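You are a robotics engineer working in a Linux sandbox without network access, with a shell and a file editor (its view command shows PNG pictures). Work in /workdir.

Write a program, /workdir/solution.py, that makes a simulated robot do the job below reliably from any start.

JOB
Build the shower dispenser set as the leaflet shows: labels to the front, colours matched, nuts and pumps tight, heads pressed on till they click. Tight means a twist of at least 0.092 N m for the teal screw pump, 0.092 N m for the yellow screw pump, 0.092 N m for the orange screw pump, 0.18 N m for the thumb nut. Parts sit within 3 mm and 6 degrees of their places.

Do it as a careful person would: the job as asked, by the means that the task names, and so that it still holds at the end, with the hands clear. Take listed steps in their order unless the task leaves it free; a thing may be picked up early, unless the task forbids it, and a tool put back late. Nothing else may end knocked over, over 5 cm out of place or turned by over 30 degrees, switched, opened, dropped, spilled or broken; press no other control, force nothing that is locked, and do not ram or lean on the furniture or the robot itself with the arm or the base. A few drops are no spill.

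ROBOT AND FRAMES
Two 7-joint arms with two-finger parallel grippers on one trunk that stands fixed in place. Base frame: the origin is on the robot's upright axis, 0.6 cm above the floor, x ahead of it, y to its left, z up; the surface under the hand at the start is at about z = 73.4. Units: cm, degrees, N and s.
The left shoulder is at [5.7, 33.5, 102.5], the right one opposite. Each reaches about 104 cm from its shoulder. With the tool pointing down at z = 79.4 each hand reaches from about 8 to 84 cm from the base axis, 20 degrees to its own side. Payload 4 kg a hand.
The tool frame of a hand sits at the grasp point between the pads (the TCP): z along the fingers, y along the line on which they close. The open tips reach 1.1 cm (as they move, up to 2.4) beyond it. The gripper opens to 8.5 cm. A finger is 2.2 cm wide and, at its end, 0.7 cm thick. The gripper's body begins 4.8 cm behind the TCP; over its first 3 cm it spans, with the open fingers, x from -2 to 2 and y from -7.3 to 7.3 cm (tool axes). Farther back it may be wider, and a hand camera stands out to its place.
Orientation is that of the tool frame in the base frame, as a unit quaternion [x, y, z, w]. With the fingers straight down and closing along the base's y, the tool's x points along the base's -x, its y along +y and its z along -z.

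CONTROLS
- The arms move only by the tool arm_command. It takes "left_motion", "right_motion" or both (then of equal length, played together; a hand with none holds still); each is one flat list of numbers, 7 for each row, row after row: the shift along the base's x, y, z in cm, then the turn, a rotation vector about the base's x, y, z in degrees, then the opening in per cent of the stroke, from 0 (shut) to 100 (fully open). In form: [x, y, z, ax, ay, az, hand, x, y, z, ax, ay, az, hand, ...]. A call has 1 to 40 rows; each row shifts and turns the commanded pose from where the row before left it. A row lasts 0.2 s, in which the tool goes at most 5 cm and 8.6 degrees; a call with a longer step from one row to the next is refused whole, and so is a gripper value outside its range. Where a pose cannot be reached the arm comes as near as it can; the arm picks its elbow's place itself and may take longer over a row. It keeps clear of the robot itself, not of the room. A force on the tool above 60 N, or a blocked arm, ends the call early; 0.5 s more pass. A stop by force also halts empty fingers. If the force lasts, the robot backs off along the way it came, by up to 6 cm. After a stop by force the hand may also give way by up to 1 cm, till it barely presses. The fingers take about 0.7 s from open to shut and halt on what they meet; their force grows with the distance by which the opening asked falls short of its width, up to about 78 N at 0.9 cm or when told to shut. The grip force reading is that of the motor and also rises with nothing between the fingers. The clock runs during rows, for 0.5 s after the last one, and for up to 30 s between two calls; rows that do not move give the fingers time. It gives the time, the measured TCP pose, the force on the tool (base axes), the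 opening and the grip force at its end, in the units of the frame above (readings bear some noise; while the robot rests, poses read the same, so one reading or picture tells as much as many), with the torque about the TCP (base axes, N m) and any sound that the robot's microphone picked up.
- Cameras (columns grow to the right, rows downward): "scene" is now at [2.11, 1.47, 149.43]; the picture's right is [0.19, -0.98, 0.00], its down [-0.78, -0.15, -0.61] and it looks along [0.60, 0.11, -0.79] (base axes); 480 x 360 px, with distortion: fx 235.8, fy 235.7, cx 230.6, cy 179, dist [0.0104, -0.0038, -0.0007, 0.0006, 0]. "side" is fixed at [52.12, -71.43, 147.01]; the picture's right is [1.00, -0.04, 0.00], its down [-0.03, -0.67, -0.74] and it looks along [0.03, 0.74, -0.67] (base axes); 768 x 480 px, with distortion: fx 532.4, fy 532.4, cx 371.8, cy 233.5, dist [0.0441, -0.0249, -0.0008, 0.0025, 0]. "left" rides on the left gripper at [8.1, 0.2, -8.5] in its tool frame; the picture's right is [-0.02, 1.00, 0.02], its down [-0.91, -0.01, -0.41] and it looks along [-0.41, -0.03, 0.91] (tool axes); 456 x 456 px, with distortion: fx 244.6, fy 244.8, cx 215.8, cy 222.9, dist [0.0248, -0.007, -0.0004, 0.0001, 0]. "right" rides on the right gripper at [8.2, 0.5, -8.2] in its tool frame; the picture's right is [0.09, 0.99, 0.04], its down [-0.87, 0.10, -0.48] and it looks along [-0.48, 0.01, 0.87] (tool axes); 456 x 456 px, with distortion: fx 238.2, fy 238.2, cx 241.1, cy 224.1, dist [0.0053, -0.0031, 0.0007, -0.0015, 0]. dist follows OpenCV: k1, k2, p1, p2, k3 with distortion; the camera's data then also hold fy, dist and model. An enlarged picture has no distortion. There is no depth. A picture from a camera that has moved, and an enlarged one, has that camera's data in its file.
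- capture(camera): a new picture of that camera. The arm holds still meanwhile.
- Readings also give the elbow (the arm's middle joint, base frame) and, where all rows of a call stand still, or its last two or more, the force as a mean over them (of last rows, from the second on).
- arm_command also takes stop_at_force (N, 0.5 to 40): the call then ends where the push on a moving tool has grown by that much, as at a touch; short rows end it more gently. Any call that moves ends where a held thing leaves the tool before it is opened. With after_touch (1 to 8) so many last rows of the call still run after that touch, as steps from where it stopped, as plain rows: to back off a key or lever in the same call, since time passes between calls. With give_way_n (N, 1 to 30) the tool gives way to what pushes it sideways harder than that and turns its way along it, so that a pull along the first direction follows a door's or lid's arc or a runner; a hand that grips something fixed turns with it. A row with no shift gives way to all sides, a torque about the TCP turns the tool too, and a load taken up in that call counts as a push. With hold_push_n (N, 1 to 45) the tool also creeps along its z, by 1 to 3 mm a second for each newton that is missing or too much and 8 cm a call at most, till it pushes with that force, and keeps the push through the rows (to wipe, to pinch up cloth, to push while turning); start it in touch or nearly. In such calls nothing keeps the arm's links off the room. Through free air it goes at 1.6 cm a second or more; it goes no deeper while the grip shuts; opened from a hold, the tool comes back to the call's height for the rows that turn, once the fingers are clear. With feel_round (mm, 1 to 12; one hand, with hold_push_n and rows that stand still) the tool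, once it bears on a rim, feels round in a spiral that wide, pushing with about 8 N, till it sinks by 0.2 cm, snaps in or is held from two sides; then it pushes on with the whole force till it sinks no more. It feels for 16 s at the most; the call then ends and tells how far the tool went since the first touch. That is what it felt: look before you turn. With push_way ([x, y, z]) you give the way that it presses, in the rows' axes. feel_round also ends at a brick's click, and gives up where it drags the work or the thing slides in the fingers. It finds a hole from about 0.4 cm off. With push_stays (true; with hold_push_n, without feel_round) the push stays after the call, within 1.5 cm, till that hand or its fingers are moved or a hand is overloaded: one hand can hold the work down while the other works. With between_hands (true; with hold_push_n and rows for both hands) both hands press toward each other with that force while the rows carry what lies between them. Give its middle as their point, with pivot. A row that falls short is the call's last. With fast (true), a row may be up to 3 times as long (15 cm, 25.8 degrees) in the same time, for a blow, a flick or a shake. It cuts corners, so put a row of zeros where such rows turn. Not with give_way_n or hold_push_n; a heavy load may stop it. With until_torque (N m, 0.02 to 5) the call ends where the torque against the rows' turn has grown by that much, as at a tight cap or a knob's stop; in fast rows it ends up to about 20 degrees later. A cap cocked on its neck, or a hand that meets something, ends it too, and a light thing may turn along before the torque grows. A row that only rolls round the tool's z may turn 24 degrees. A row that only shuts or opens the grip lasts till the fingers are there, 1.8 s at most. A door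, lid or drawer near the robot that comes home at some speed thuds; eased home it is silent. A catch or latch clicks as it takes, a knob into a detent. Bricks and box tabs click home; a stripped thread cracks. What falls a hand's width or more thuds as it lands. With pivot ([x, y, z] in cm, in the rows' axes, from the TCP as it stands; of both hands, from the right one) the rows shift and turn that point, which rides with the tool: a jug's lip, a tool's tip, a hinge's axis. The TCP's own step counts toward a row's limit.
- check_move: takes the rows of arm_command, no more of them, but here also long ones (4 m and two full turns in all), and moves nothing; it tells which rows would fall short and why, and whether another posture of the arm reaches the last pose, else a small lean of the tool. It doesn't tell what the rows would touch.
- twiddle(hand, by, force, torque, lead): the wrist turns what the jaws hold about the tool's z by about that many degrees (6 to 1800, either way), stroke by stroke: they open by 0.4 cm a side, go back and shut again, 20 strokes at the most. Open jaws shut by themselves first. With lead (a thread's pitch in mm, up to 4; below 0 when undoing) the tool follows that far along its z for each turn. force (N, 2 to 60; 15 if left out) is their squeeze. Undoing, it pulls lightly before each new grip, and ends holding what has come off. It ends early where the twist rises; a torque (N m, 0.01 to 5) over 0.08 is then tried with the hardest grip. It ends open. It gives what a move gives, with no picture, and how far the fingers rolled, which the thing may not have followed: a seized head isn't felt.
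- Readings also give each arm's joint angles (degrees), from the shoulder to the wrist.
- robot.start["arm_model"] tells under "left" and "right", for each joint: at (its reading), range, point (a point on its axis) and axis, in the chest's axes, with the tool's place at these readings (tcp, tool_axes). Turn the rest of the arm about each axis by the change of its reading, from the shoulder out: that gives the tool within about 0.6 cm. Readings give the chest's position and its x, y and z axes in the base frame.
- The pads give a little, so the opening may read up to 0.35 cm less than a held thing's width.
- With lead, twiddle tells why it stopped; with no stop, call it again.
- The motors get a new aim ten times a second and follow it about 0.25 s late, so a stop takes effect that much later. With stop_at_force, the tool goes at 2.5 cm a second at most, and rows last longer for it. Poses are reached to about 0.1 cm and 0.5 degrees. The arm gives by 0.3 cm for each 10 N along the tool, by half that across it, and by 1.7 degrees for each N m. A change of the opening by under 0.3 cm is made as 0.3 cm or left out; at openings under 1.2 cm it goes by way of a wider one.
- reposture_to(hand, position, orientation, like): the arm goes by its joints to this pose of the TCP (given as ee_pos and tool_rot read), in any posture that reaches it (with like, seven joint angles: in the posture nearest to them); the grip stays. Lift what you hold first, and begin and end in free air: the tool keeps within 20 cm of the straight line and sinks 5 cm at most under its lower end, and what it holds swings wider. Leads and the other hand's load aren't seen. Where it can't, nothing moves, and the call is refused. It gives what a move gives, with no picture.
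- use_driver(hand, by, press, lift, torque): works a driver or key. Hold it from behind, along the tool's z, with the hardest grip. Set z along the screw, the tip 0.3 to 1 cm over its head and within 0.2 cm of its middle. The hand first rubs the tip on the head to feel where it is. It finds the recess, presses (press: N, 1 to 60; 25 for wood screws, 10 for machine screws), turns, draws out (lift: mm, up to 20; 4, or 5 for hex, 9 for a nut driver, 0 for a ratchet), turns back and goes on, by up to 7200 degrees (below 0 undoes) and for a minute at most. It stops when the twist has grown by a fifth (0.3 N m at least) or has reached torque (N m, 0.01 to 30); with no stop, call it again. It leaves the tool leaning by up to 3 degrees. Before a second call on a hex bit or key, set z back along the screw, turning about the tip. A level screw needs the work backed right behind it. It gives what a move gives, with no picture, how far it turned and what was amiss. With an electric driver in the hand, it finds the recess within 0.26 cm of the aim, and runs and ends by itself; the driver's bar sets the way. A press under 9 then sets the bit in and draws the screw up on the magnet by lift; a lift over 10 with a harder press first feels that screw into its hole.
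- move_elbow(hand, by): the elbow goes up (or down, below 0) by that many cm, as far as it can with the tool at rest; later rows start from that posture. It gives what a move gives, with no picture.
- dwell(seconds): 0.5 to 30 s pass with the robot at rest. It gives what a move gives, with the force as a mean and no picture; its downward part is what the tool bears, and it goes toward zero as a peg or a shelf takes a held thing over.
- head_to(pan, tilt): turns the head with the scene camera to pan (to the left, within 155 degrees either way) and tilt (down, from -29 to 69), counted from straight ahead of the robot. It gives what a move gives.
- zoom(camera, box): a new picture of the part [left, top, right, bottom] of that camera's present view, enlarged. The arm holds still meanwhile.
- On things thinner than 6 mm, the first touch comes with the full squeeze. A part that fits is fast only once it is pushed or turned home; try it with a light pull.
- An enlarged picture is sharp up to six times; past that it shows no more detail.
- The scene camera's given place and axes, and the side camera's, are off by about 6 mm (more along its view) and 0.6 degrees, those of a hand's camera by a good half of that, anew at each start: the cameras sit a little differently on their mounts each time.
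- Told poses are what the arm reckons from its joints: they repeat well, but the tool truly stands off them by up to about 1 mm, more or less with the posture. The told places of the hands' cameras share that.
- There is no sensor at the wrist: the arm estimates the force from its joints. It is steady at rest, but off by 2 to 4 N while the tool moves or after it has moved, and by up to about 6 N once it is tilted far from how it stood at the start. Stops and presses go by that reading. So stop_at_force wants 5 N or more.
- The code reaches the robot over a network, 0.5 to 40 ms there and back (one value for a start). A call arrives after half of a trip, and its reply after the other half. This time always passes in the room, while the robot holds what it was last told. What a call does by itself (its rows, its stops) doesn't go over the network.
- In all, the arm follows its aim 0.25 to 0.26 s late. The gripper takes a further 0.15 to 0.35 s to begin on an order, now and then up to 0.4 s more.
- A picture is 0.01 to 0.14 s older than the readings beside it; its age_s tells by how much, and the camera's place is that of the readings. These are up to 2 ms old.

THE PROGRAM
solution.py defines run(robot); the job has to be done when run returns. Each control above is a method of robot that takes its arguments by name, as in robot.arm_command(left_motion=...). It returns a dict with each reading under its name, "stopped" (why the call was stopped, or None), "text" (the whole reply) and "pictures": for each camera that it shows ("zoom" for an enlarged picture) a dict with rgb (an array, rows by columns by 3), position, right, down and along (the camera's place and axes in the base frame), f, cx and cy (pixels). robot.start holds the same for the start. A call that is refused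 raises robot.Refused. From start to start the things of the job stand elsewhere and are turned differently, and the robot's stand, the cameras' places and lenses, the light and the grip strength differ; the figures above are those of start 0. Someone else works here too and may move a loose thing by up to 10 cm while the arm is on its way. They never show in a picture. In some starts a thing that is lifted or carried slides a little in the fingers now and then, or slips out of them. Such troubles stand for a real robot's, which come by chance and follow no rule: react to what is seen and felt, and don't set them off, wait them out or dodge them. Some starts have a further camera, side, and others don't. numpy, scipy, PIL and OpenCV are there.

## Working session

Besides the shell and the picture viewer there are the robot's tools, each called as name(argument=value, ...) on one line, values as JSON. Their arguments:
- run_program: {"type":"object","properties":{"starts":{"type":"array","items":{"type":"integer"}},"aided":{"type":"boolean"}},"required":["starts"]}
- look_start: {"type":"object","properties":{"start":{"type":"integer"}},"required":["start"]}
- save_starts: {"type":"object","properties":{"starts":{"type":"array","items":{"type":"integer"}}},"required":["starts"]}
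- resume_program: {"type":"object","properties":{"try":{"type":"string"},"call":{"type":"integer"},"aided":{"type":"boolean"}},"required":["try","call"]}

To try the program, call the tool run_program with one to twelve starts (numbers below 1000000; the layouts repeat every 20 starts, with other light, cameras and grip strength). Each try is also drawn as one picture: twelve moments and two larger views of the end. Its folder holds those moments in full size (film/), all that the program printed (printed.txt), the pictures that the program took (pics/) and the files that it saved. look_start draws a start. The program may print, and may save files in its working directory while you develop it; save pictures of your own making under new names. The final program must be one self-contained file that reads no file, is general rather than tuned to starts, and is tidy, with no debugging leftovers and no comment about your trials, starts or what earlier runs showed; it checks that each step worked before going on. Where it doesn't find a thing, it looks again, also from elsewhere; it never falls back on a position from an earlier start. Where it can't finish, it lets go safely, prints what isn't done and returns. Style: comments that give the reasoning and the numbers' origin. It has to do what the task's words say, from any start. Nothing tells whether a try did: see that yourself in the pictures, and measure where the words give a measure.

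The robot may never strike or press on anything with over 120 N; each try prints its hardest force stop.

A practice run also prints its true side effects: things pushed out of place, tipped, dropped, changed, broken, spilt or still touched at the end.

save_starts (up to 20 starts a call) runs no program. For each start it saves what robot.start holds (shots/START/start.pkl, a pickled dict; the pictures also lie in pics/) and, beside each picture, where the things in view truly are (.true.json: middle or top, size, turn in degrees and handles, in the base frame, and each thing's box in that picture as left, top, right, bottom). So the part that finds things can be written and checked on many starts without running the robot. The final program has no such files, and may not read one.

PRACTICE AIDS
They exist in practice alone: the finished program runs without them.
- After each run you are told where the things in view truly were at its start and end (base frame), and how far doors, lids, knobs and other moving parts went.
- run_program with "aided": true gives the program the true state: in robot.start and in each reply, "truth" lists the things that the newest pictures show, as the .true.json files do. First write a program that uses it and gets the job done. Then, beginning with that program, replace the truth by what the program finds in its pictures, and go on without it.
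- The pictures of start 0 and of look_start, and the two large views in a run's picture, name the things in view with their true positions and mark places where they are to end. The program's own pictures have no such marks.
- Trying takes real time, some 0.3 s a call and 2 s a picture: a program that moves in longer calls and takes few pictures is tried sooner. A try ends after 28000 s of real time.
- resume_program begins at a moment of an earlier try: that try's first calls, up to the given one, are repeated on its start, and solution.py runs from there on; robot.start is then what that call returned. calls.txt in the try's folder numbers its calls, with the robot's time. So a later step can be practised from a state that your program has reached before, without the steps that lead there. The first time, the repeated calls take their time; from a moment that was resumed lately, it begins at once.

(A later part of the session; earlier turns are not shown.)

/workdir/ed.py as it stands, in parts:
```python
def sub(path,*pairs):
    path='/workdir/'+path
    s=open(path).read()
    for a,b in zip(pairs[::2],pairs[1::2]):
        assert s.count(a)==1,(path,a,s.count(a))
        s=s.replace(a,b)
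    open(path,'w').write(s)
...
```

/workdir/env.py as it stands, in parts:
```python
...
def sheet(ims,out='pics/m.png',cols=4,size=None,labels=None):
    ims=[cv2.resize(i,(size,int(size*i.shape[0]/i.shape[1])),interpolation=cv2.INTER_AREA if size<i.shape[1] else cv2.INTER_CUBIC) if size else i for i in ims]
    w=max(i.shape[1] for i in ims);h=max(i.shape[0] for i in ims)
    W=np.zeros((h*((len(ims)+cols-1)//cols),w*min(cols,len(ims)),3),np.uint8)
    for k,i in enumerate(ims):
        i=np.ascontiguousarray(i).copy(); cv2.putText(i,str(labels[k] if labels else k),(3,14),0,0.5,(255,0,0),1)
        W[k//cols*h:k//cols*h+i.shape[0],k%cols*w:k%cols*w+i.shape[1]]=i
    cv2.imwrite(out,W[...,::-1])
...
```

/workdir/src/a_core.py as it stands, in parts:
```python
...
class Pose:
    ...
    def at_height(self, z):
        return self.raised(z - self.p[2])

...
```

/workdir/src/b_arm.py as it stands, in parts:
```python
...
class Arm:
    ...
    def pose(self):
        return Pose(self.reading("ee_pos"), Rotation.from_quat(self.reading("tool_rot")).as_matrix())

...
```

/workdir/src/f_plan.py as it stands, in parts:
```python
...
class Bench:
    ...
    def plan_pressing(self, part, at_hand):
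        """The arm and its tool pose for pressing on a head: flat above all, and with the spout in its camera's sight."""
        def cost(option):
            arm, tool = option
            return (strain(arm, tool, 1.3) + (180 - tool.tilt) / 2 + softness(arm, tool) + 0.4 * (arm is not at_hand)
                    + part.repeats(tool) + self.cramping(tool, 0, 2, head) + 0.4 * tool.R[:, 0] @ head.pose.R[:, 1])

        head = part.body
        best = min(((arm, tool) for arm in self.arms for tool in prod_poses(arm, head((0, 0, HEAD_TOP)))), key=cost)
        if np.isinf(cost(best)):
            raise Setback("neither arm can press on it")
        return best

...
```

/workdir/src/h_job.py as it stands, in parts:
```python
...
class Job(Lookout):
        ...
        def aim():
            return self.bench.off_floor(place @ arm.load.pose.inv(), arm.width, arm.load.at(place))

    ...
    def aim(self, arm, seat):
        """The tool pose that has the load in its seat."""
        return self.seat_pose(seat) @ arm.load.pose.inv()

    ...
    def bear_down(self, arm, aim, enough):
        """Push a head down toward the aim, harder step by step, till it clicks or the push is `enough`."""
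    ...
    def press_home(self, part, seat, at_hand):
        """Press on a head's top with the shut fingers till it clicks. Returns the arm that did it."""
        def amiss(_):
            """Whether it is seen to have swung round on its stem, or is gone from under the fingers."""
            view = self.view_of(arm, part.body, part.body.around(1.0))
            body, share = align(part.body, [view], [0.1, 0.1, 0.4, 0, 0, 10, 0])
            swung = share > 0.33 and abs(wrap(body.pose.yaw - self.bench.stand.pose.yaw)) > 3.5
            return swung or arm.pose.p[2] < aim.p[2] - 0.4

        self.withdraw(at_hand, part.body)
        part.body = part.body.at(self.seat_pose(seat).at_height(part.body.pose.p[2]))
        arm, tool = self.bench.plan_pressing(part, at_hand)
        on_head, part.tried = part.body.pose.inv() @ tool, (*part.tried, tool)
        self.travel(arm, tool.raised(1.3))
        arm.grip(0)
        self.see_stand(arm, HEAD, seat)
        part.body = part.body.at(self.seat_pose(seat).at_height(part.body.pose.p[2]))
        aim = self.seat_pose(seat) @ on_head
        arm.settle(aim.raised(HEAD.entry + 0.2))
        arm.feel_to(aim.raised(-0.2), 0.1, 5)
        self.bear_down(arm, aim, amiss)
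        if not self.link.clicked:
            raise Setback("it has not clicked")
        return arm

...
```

```bash
cd /workdir && cat > /tmp/e5.py <<'EOF'
from ed import *
sub('src/f_plan.py','"""The arm and its tool pose for pressing on a head: flat above all, and with the spout in its camera\'s sight."""','"""The arm and its tool pose for pressing on a head: flat above all, and with the spout in sight."""')
sub('src/h_job.py','''        self.bear_down(arm, aim, amiss)
''','''        self.bear_down(arm, arm.pose.at_height(aim.p[2]), amiss)        # any move to the side would tilt it
''')
EOF
PYTHONPATH=. python /tmp/e5.py; grep -n "neither arm\|== saved sb\|inspect fit.*\[" runs/05[23]_*/log.txt | cut -c1-200 | grep -v SETBACK; cat env.py | head -50; ls t*.py | tr '\n' ' '
```

```text
runs/052_start239/log.txt:108:== saved sb1 call 1304 t 1926.7
runs/052_start239/log.txt:113:orange head(1) 0.31; best 0.52; inspect fit076 orange head [60.29 25.18 76.03] yaw 118 tilt 89
runs/052_start239/log.txt:114:orange head(1) 0.46; best 0.46; inspect fit077 orange head [60.3  25.19 76.11] yaw -60 tilt 90
runs/052_start239/log.txt:116:== saved sb2 call 1340 t 2028.4
runs/052_start239/log.txt:117:orange head: neither arm can take it there
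runs/052_start239/log.txt:121:orange head(1) 0.47; best 0.53; inspect fit081 orange head [60.29 25.21 76.07] yaw 123 tilt 91
runs/052_start239/log.txt:122:orange head(1) 0.45; best 0.45; inspect fit082 orange head [60.3  25.2  76.08] yaw -60 tilt 90
runs/052_start239/log.txt:124:== saved sb3 call 1373 t 2154.0
runs/052_start239/log.txt:125:orange head: neither arm can take it there
runs/052_start239/log.txt:129:orange head(1) 0.47; best 0.55; inspect fit086 orange head [60.3  25.19 76.04] yaw 123 tilt 91
runs/052_start239/log.txt:130:orange head(1) 0.47; best 0.47; inspect fit087 orange head [60.31 25.2  76.07] yaw -60 tilt 90
runs/052_start239/log.txt:132:== saved sb4 call 1406 t 2273.0
runs/052_start239/log.txt:133:orange head: neither arm can take it there
runs/052_start239/log.txt:137:orange head(1) 0.48; best 0.55; inspect fit091 orange head [60.28 25.21 76.03] yaw 122 tilt 91
runs/052_start239/log.txt:138:orange head(1) 0.38; best 0.40; inspect fit092 orange head [60.31 25.2  76.1 ] yaw 122 tilt 90
runs/052_start239/log.txt:140:== saved sb5 call 1439 t 2393.9
runs/052_start239/log.txt:141:orange head: neither arm can take it there
runs/052_start239/log.txt:145:orange head(1) 0.49; best 0.57; inspect fit096 orange head [60.32 25.19 76.06] yaw 122 tilt 91
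runs/052_start239/log.txt:146:orange head(1) 0.46; best 0.46; inspect fit097 orange head [60.3  25.19 76.05] yaw -60 tilt 90
runs/052_start239/log.txt:148:== saved sb6 call 1472 t 2514.7
runs/052_start239/log.txt:149:orange head: neither arm can take it there
runs/052_start239/log.txt:153:orange head(1) 0.51; best 0.57; inspect fit101 orange head [60.29 25.19 76.03] yaw 122 tilt 91
runs/052_start239/log.txt:154:orange head(1) 0.46; best 0.46; inspect fit102 orange head [60.29 25.18 76.05] yaw -60 tilt 90
runs/052_start239/log.txt:156:== saved sb7 call 1505 t 2638.1
runs/052_start239/log.txt:157:orange head: neither arm can take it there
runs/052_start239/log.txt:161:orange head(1) 0.49; best 0.57; inspect fit106 orange head [60.3  25.19 76.08] yaw 122 tilt 91
runs/052_start239/log.txt:162:orange head(1) 0.45; best 0.45; inspect fit107 orange head [60.3  25.21 76.1 ] yaw -60 tilt 90
runs/052_start239/log.txt:164:== saved sb8 call 1538 t 2758.6
runs/052_start239/log.txt:165:orange head: neither arm can take it there
runs/052_start239/log.txt:169:orange head(1) 0.46; best 0.54; inspect fit111 orange head [60.3  25.21 76.05] yaw 124 tilt 91
runs/052_start239/log.txt:170:orange head(1) 0.47; best 0.47; inspect fit112 orange head [60.29 25.21 76.09] yaw -60 tilt 90
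runs/052_start239/log.txt:172:== saved sb9 call 1570 t 2878.2
runs/052_start239/log.txt:173:orange head: neither arm can take it there
runs/052_start239/log.txt:177:orange head(1) 0.49; best 0.57; inspect fit116 orange head [60.3  25.18 76.06] yaw 121 tilt 90
runs/052_start239/log.txt:178:orange head(1) 0.39; best 0.41; inspect fit117 orange head [60.31 25.21 76.1 ] yaw 123 tilt 91
runs/052_start239/log.txt:180:== saved sb10 call 1602 t 2995.2
runs/052_start239/log.txt:181:orange head: neither arm can take it there
runs/052_start239/log.txt:185:orange head(1) 0.46; best 0.56; inspect fit121 orange head [60.3  25.21 76.07] yaw 123 tilt 91
runs/052_start239/log.txt:186:orange head(1) 0.46; best 0.46; inspect fit122 orange head [60.31 25.2  76.04] yaw -60 tilt 90
runs/052_start239/log.txt:188:== saved sb11 call 1634 t 3114.7
runs/052_start239/log.txt:189:orange head: neither arm can take it there
runs/052_start239/log.txt:193:orange head(1) 0.47; best 0.55; inspect fit126 orange head [60.3  25.22 76.03] yaw 122 tilt 91
runs/052_start239/log.txt:194:orange head(1) 0.39; best 0.42; inspect fit127 orange head [60.31 25.19 76.11] yaw 126 tilt 91
runs/052_start239/log.txt:196:== saved sb12 call 1666 t 3231.7
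runs/052_start239/log.txt:197:orange head: neither arm can take it there
runs/052_start239/log.txt:206:FAILED Setback('the orange head could not be fitted') ['orange head: it has not clicked', 'orange head: neither arm can take it there', 'orange head: neither arm can take
runs/053_start239/log.txt:24:== saved sb1 call 1096 t 1765.0
runs/053_start239/log.txt:28:teal head(1) 0.49; best 0.49; inspect fit016 teal head [71.    5.62 73.99] yaw 136 tilt 0
runs/053_start239/log.txt:50:== saved sb2 call 1160 t 1862.6
runs/053_start239/log.txt:54:teal head(1) 0.06; best 0.38; inspect fit032 teal head [56.38  7.34 88.22] yaw 84 tilt 86
runs/053_start239/log.txt:59:== saved sb3 call 1194 t 1951.9
runs/053_start239/log.txt:63:teal head(1) 0.07; best 0.32; inspect fit037 teal head [56.35  7.33 88.22] yaw 92 tilt 87
runs/053_start239/log.txt:83:== saved sb4 call 1324 t 2316.7
import glob,sys
for _f in sorted(glob.glob('/workdir/src/*.py'))+['/workdir/dev/common.py']:
    exec(compile(open(_f).read(),_f,'exec'))
def sheet(ims,out='pics/m.png',cols=4,size=None,labels=None):
    ims=[cv2.resize(i,(size,int(size*i.shape[0]/i.shape[1])),interpolation=cv2.INTER_AREA if size<i.shape[1] else cv2.INTER_CUBIC) if size else i for i in ims]
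    w=max(i.shape[1] for i in ims);h=max(i.shape[0] for i in ims)
    W=np.zeros((h*((len(ims)+cols-1)//cols),w*min(cols,len(ims)),3),np.uint8)
    for k,i in enumerate(ims):
        i=np.ascontiguousarray(i).copy(); cv2.putText(i,str(labels[k] if labels else k),(3,14),0,0.5,(255,0,0),1)
        W[k//cols*h:k//cols*h+i.shape[0],k%cols*w:k%cols*w+i.shape[1]]=i
    cv2.imwrite(out,W[...,::-1])
def gam(i,g=0.6): return (255*(i/255.)**g).astype(np.uint8)
np.set_printoptions(precision=3,suppress=True,linewidth=170)
import json,os
def pic(path):
    d=json.load(open(path.replace('.png','.json'))); d['rgb']=cv2.imread(path)[...,::-1].copy(); return d
def over_from(folder,first):
    ps=[pic(f'{folder}/pics/{k:03d}_zoom.png') for k in range(first,first+6)]
    v=mosaic([View(p,told_pose(p)) for p in ps])
    v.paints=Paints(v.rgb, median_colour([v], lattice(range(45, 80, 2), range(-25, 50, 2), [74.0])))
    return v
def draw(v,*bs,k=None):
    k=k or (2 if v.rgb.shape[1]<700 else 1)
    im=cv2.resize((255*(v.rgb/255.)**0.75).astype(np.uint8),None,fx=k,fy=k,interpolation=cv2.INTER_CUBIC)
    for b in bs:
        if b is None: continue
        _,pix,_,w=b.trace(v)
        for p in pix[w>0]: cv2.circle(im,tuple(int(x) for x in np.round(((p+.5)*k-.5)*16)),10*k,(255,0,0),-1,cv2.LINE_AA,4)
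    return im
class Fake:
    class Refused(Exception): pass
    def __init__(self): self.start={}
_CALLS=[0]
_s=open('/workdir/dev/log.py').read(); exec(_s[_s.index('def restore('):_s.index('def quiet')])
def load_insp(run,n):
    path=f'/workdir/runs/{run}/insp{n:03d}.pkl'; vs,name,region,st=pickle.load(open(path,'rb'))
    job=restore(Fake(),path,st); part=job.things[name]; views=[loadv(d) for d in vs]
    for v in views: v.screens=[*job.bench.bodies(part.body),Body(hand_shape(v.width),v.tool)]
    job.tell_colours(views)
    return job,part,views,region,job.seat_pose(Pose(dict(job.steps())[name]))
def pp(p): return '%s yaw %.0f tilt %.0f'%(p.p.round(2),p.yaw,p.tilt)
t10.py t11.py t12.py t13.py t14.py t15.py t16.py t17.py t18.py t19.py t2.py t20.py t21.py t22.py t23.py t24.py t25.py t26.py t27.py t28.py t29.py t3.py t30.py t31.py t32.py t33.py t34.py t35.py t36.py t37.py t38.py t39.py t4.py t40.py t41.py t42.py t43.py t44.py t45.py t46.py t47.py t48.py t49.py t5.py t50.py t51.py t52.py t53.py t6.py t7.py t8.py t9.py tt.py 
```

```bash
cd /workdir && python - <<'EOF'
from env import *
ims=[cv2.imread('runs/052_start239/fit%03d.jpg'%k)[...,::-1] for k in (77,)]+[cv2.imread('runs/053_start239/fit032.jpg')[...,::-1]]
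sheet(ims,cols=1,size=1200)
EOF
grep -n -A32 "^def hand_balls" src/d_shapes.py; sed -n 55,90p runs/053_start239/log.txt | cut -c1-170 | grep -v "^   fit\|^SETBACK"
```

```text
23:def hand_balls(width):
24-    """Balls (rows of centre and radius) that cover the fingers, their links, the palm, the wrist and the camera."""
25-    tip, half = tip_reach(width), width / 2
26-    rods = [((0, 0, -11), (0, 0, -14), 4.2), ((0, 0, -17), (0, 0, -31), 5.0),
27-            ((8.3, 0, -10), (7, 0, -13), 3.0), ((6, -2.5, -18), (6, 2.5, -18), 3.0)]
28-    for side in (-1, 1):
29-        rods += [((0, side * (half + 0.55), tip - 1.4), (0, side * (half + 0.85), tip - 3.6), 0.62),
30-                 ((side * 2.7, -1.8, -8.7), (side * 2.7, 1.8, -8.7), 1.6)]
31-        for x in (-0.75, 0, 0.75):
32-            rods.append(((x, side * (half + 0.33), tip - 0.4), (x, side * (half + 0.33), tip - 3.6), 0.35))
33-        for x in (-0.8, 0.8):
34-            knuckle = (x, side * (half + 2.3), tip - 5.2)
35-            rods += [((x, side * (half + 1), tip - 4.8), knuckle, 0.9), (knuckle, (x, side * 5.8, -8), 0.9)]
36-    return np.array([[*centre, radius] for a, b, radius in rods
37-                     for centre in np.linspace(a, b, int(norm(np.subtract(a, b)) / radius / 1.3) + 2)])
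38-
39-
40-def hand_shape(width):
41-    """What the gripper hides from its camera, in the tool frame."""
42-    shape, tip = Shape(), tip_reach(width)
43-    shape.box(3.7, 4.2, -31.0, -7.5)
44-    for side in (-1, 1):
45-        shape.box(1.1, 0.34, tip - 3.8, tip, (0, side * (width / 2 + 0.33)))
46-        shape.box(0.8, 0.75, tip - 3.8, tip - 0.5, (0, side * (width / 2 + 0.75)))
47-        shape.box(1.9, 1.7, -8.0, tip - 3.8, (0, side * (width / 2 + 1.7)))
48-    return shape
49-
50-
51-# The parts' measures (cm) were taken from close pictures of a set whose stand is 25.14 cm long.
52-# Sets differ by one common factor, which is fitted on the stand. Each frame has its origin in
53-# the middle of the part's foot, and the front toward -y.
54-PLATE = 0.98                        # top of the stand's plate: floor of the pockets and of the dish's frame
55-DISH_Y, ROW_Y = -2.906, 2.81        # middle lines of the dish, and of the pockets and posts
plan teal head right cost 13.4 w 4.5 lean 42  to [46.99  9.57 73.84] yaw -60 tilt 0
== saved sb3 call 1194 t 1951.9
teal head: the fingers did not close on it squarely
survey fit036 ('teal', 'yellow', 'orange') missing [] doubtful ['carton', 'teal head']
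teal head(1) 0.07; best 0.32; inspect fit037 teal head [56.35  7.33 88.22] yaw 92 tilt 87
teal head(1) 0.12; best 0.12; inspect fit038 teal head None
teal head(1) 0.05; best 0.10; inspect fit039 teal head None
teal head(1) 0.10; best 0.08; inspect fit040 teal head None
teal head(1) 0.00; best 0.00; inspect fit041 teal head None
teal head(1) 0.00; best 0.00; inspect fit042 teal head None
teal head(1) 0.00; best 0.00; inspect fit043 teal head None
teal head(1) 0.00; best 0.00; inspect fit044 teal head None
teal head(1) 0.00; best 0.00; inspect fit045 teal head None
teal head(1) 0.00; best 0.00; inspect fit046 teal head None
teal head(1) 0.00; best 0.00; inspect fit047 teal head None
teal head(1) 0.00; best 0.00; inspect fit048 teal head None
teal head(1) 0.00; best 0.00; inspect fit049 teal head None
teal head(1) 0.00; best 0.00; inspect fit050 teal head None
teal head(1) 0.00; best 0.00; inspect fit051 teal head None
teal head(1) 0.00; best 0.00; inspect fit052 teal head None
teal head(1) 0.00; best 0.00; inspect fit053 teal head None
plan teal head left cost 18.6 w 1.9 lean 12 RELAY to [46.96 10.11 74.95] yaw -90 tilt 90
== saved sb4 call 1324 t 2316.7
teal head: it is no longer where it was
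UNWIND left [ -7.1  45.6 -63.7  84.9  41.7  75.2  99.5] [-35.2  22.7   3.7  66.5  -1.3  90.7  38.6]
teal head(0) 0.36; teal head(1) 0.48; survey fit056 ('teal', 'yellow', 'orange') missing [] doubtful ['carton', 'teal head']
Traceback (most recent call last):
  File "solution.py", line 2781, in finish
    job.persist(job.things[name],place)
```

View /workdir/pics/m.png

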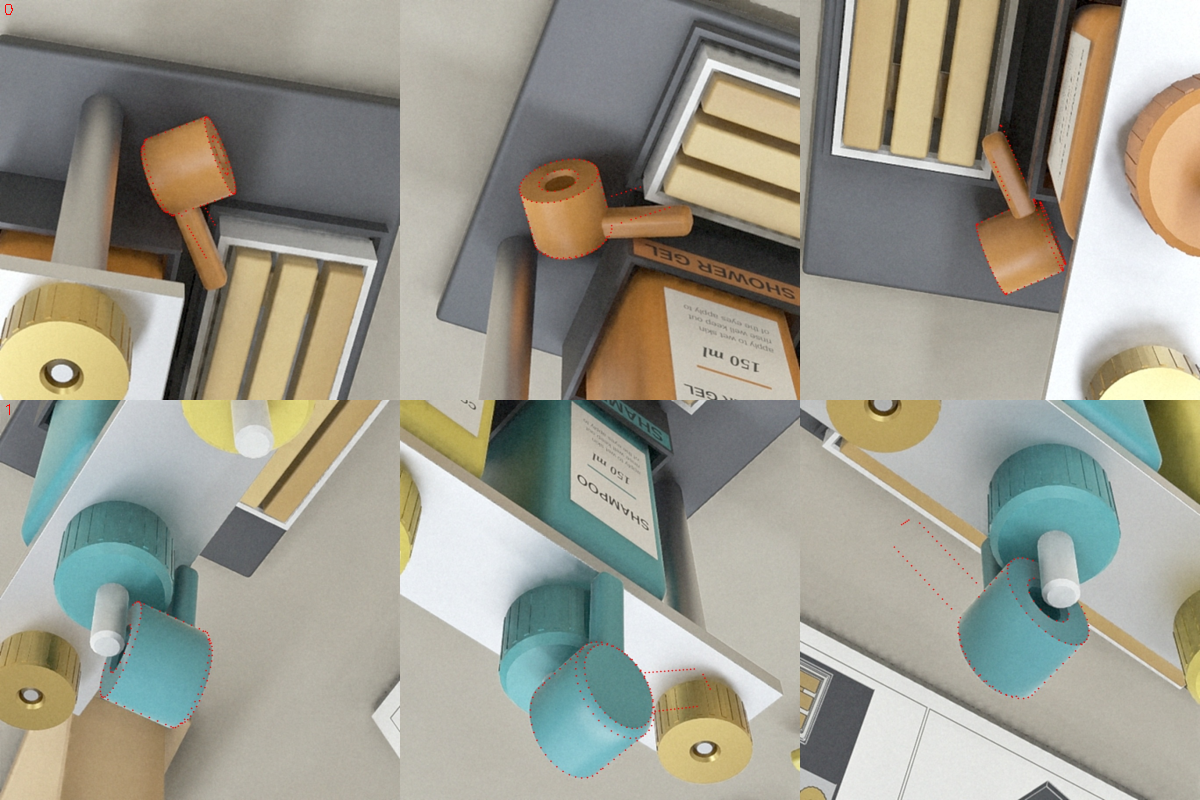

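```bash
cd /workdir && grep -l "neither arm can take" runs/*/log.txt runs/*/printed.txt 2>/dev/null; echo; grep -h "slipped out" runs/04[0-9]*/printed.txt runs/050*/printed.txt | grep -o "[a-z ]*: it slipped" | sed 's/teal \|yellow \|orange \|first \|second //' | sort | uniq -c; ls -d runs/04[0-9]* runs/050* | wc -l
```

```text
runs/019_start1/log.txt
runs/021_start6/log.txt
runs/023_start43/log.txt
runs/023_start48/log.txt
runs/051_start252/log.txt
runs/052_start239/log.txt
runs/019_start1/printed.txt
runs/021_start6/printed.txt
runs/023_start43/printed.txt
runs/023_start48/printed.txt
runs/051_start252/printed.txt
runs/052_start239/printed.txt

      2 drip dish: it slipped
      1 flask: it slipped
      4 head: it slipped
      2 lock bar: it slipped
      1 thumb nut: it slipped
45
```

```bash
cd /workdir && ./mk && awk 'length>120' solution.py; wc -l solution.py; cp solution.py final_059.py; rm -rf src_059; cp -r src src_059
```

```text
2643 solution.py
```

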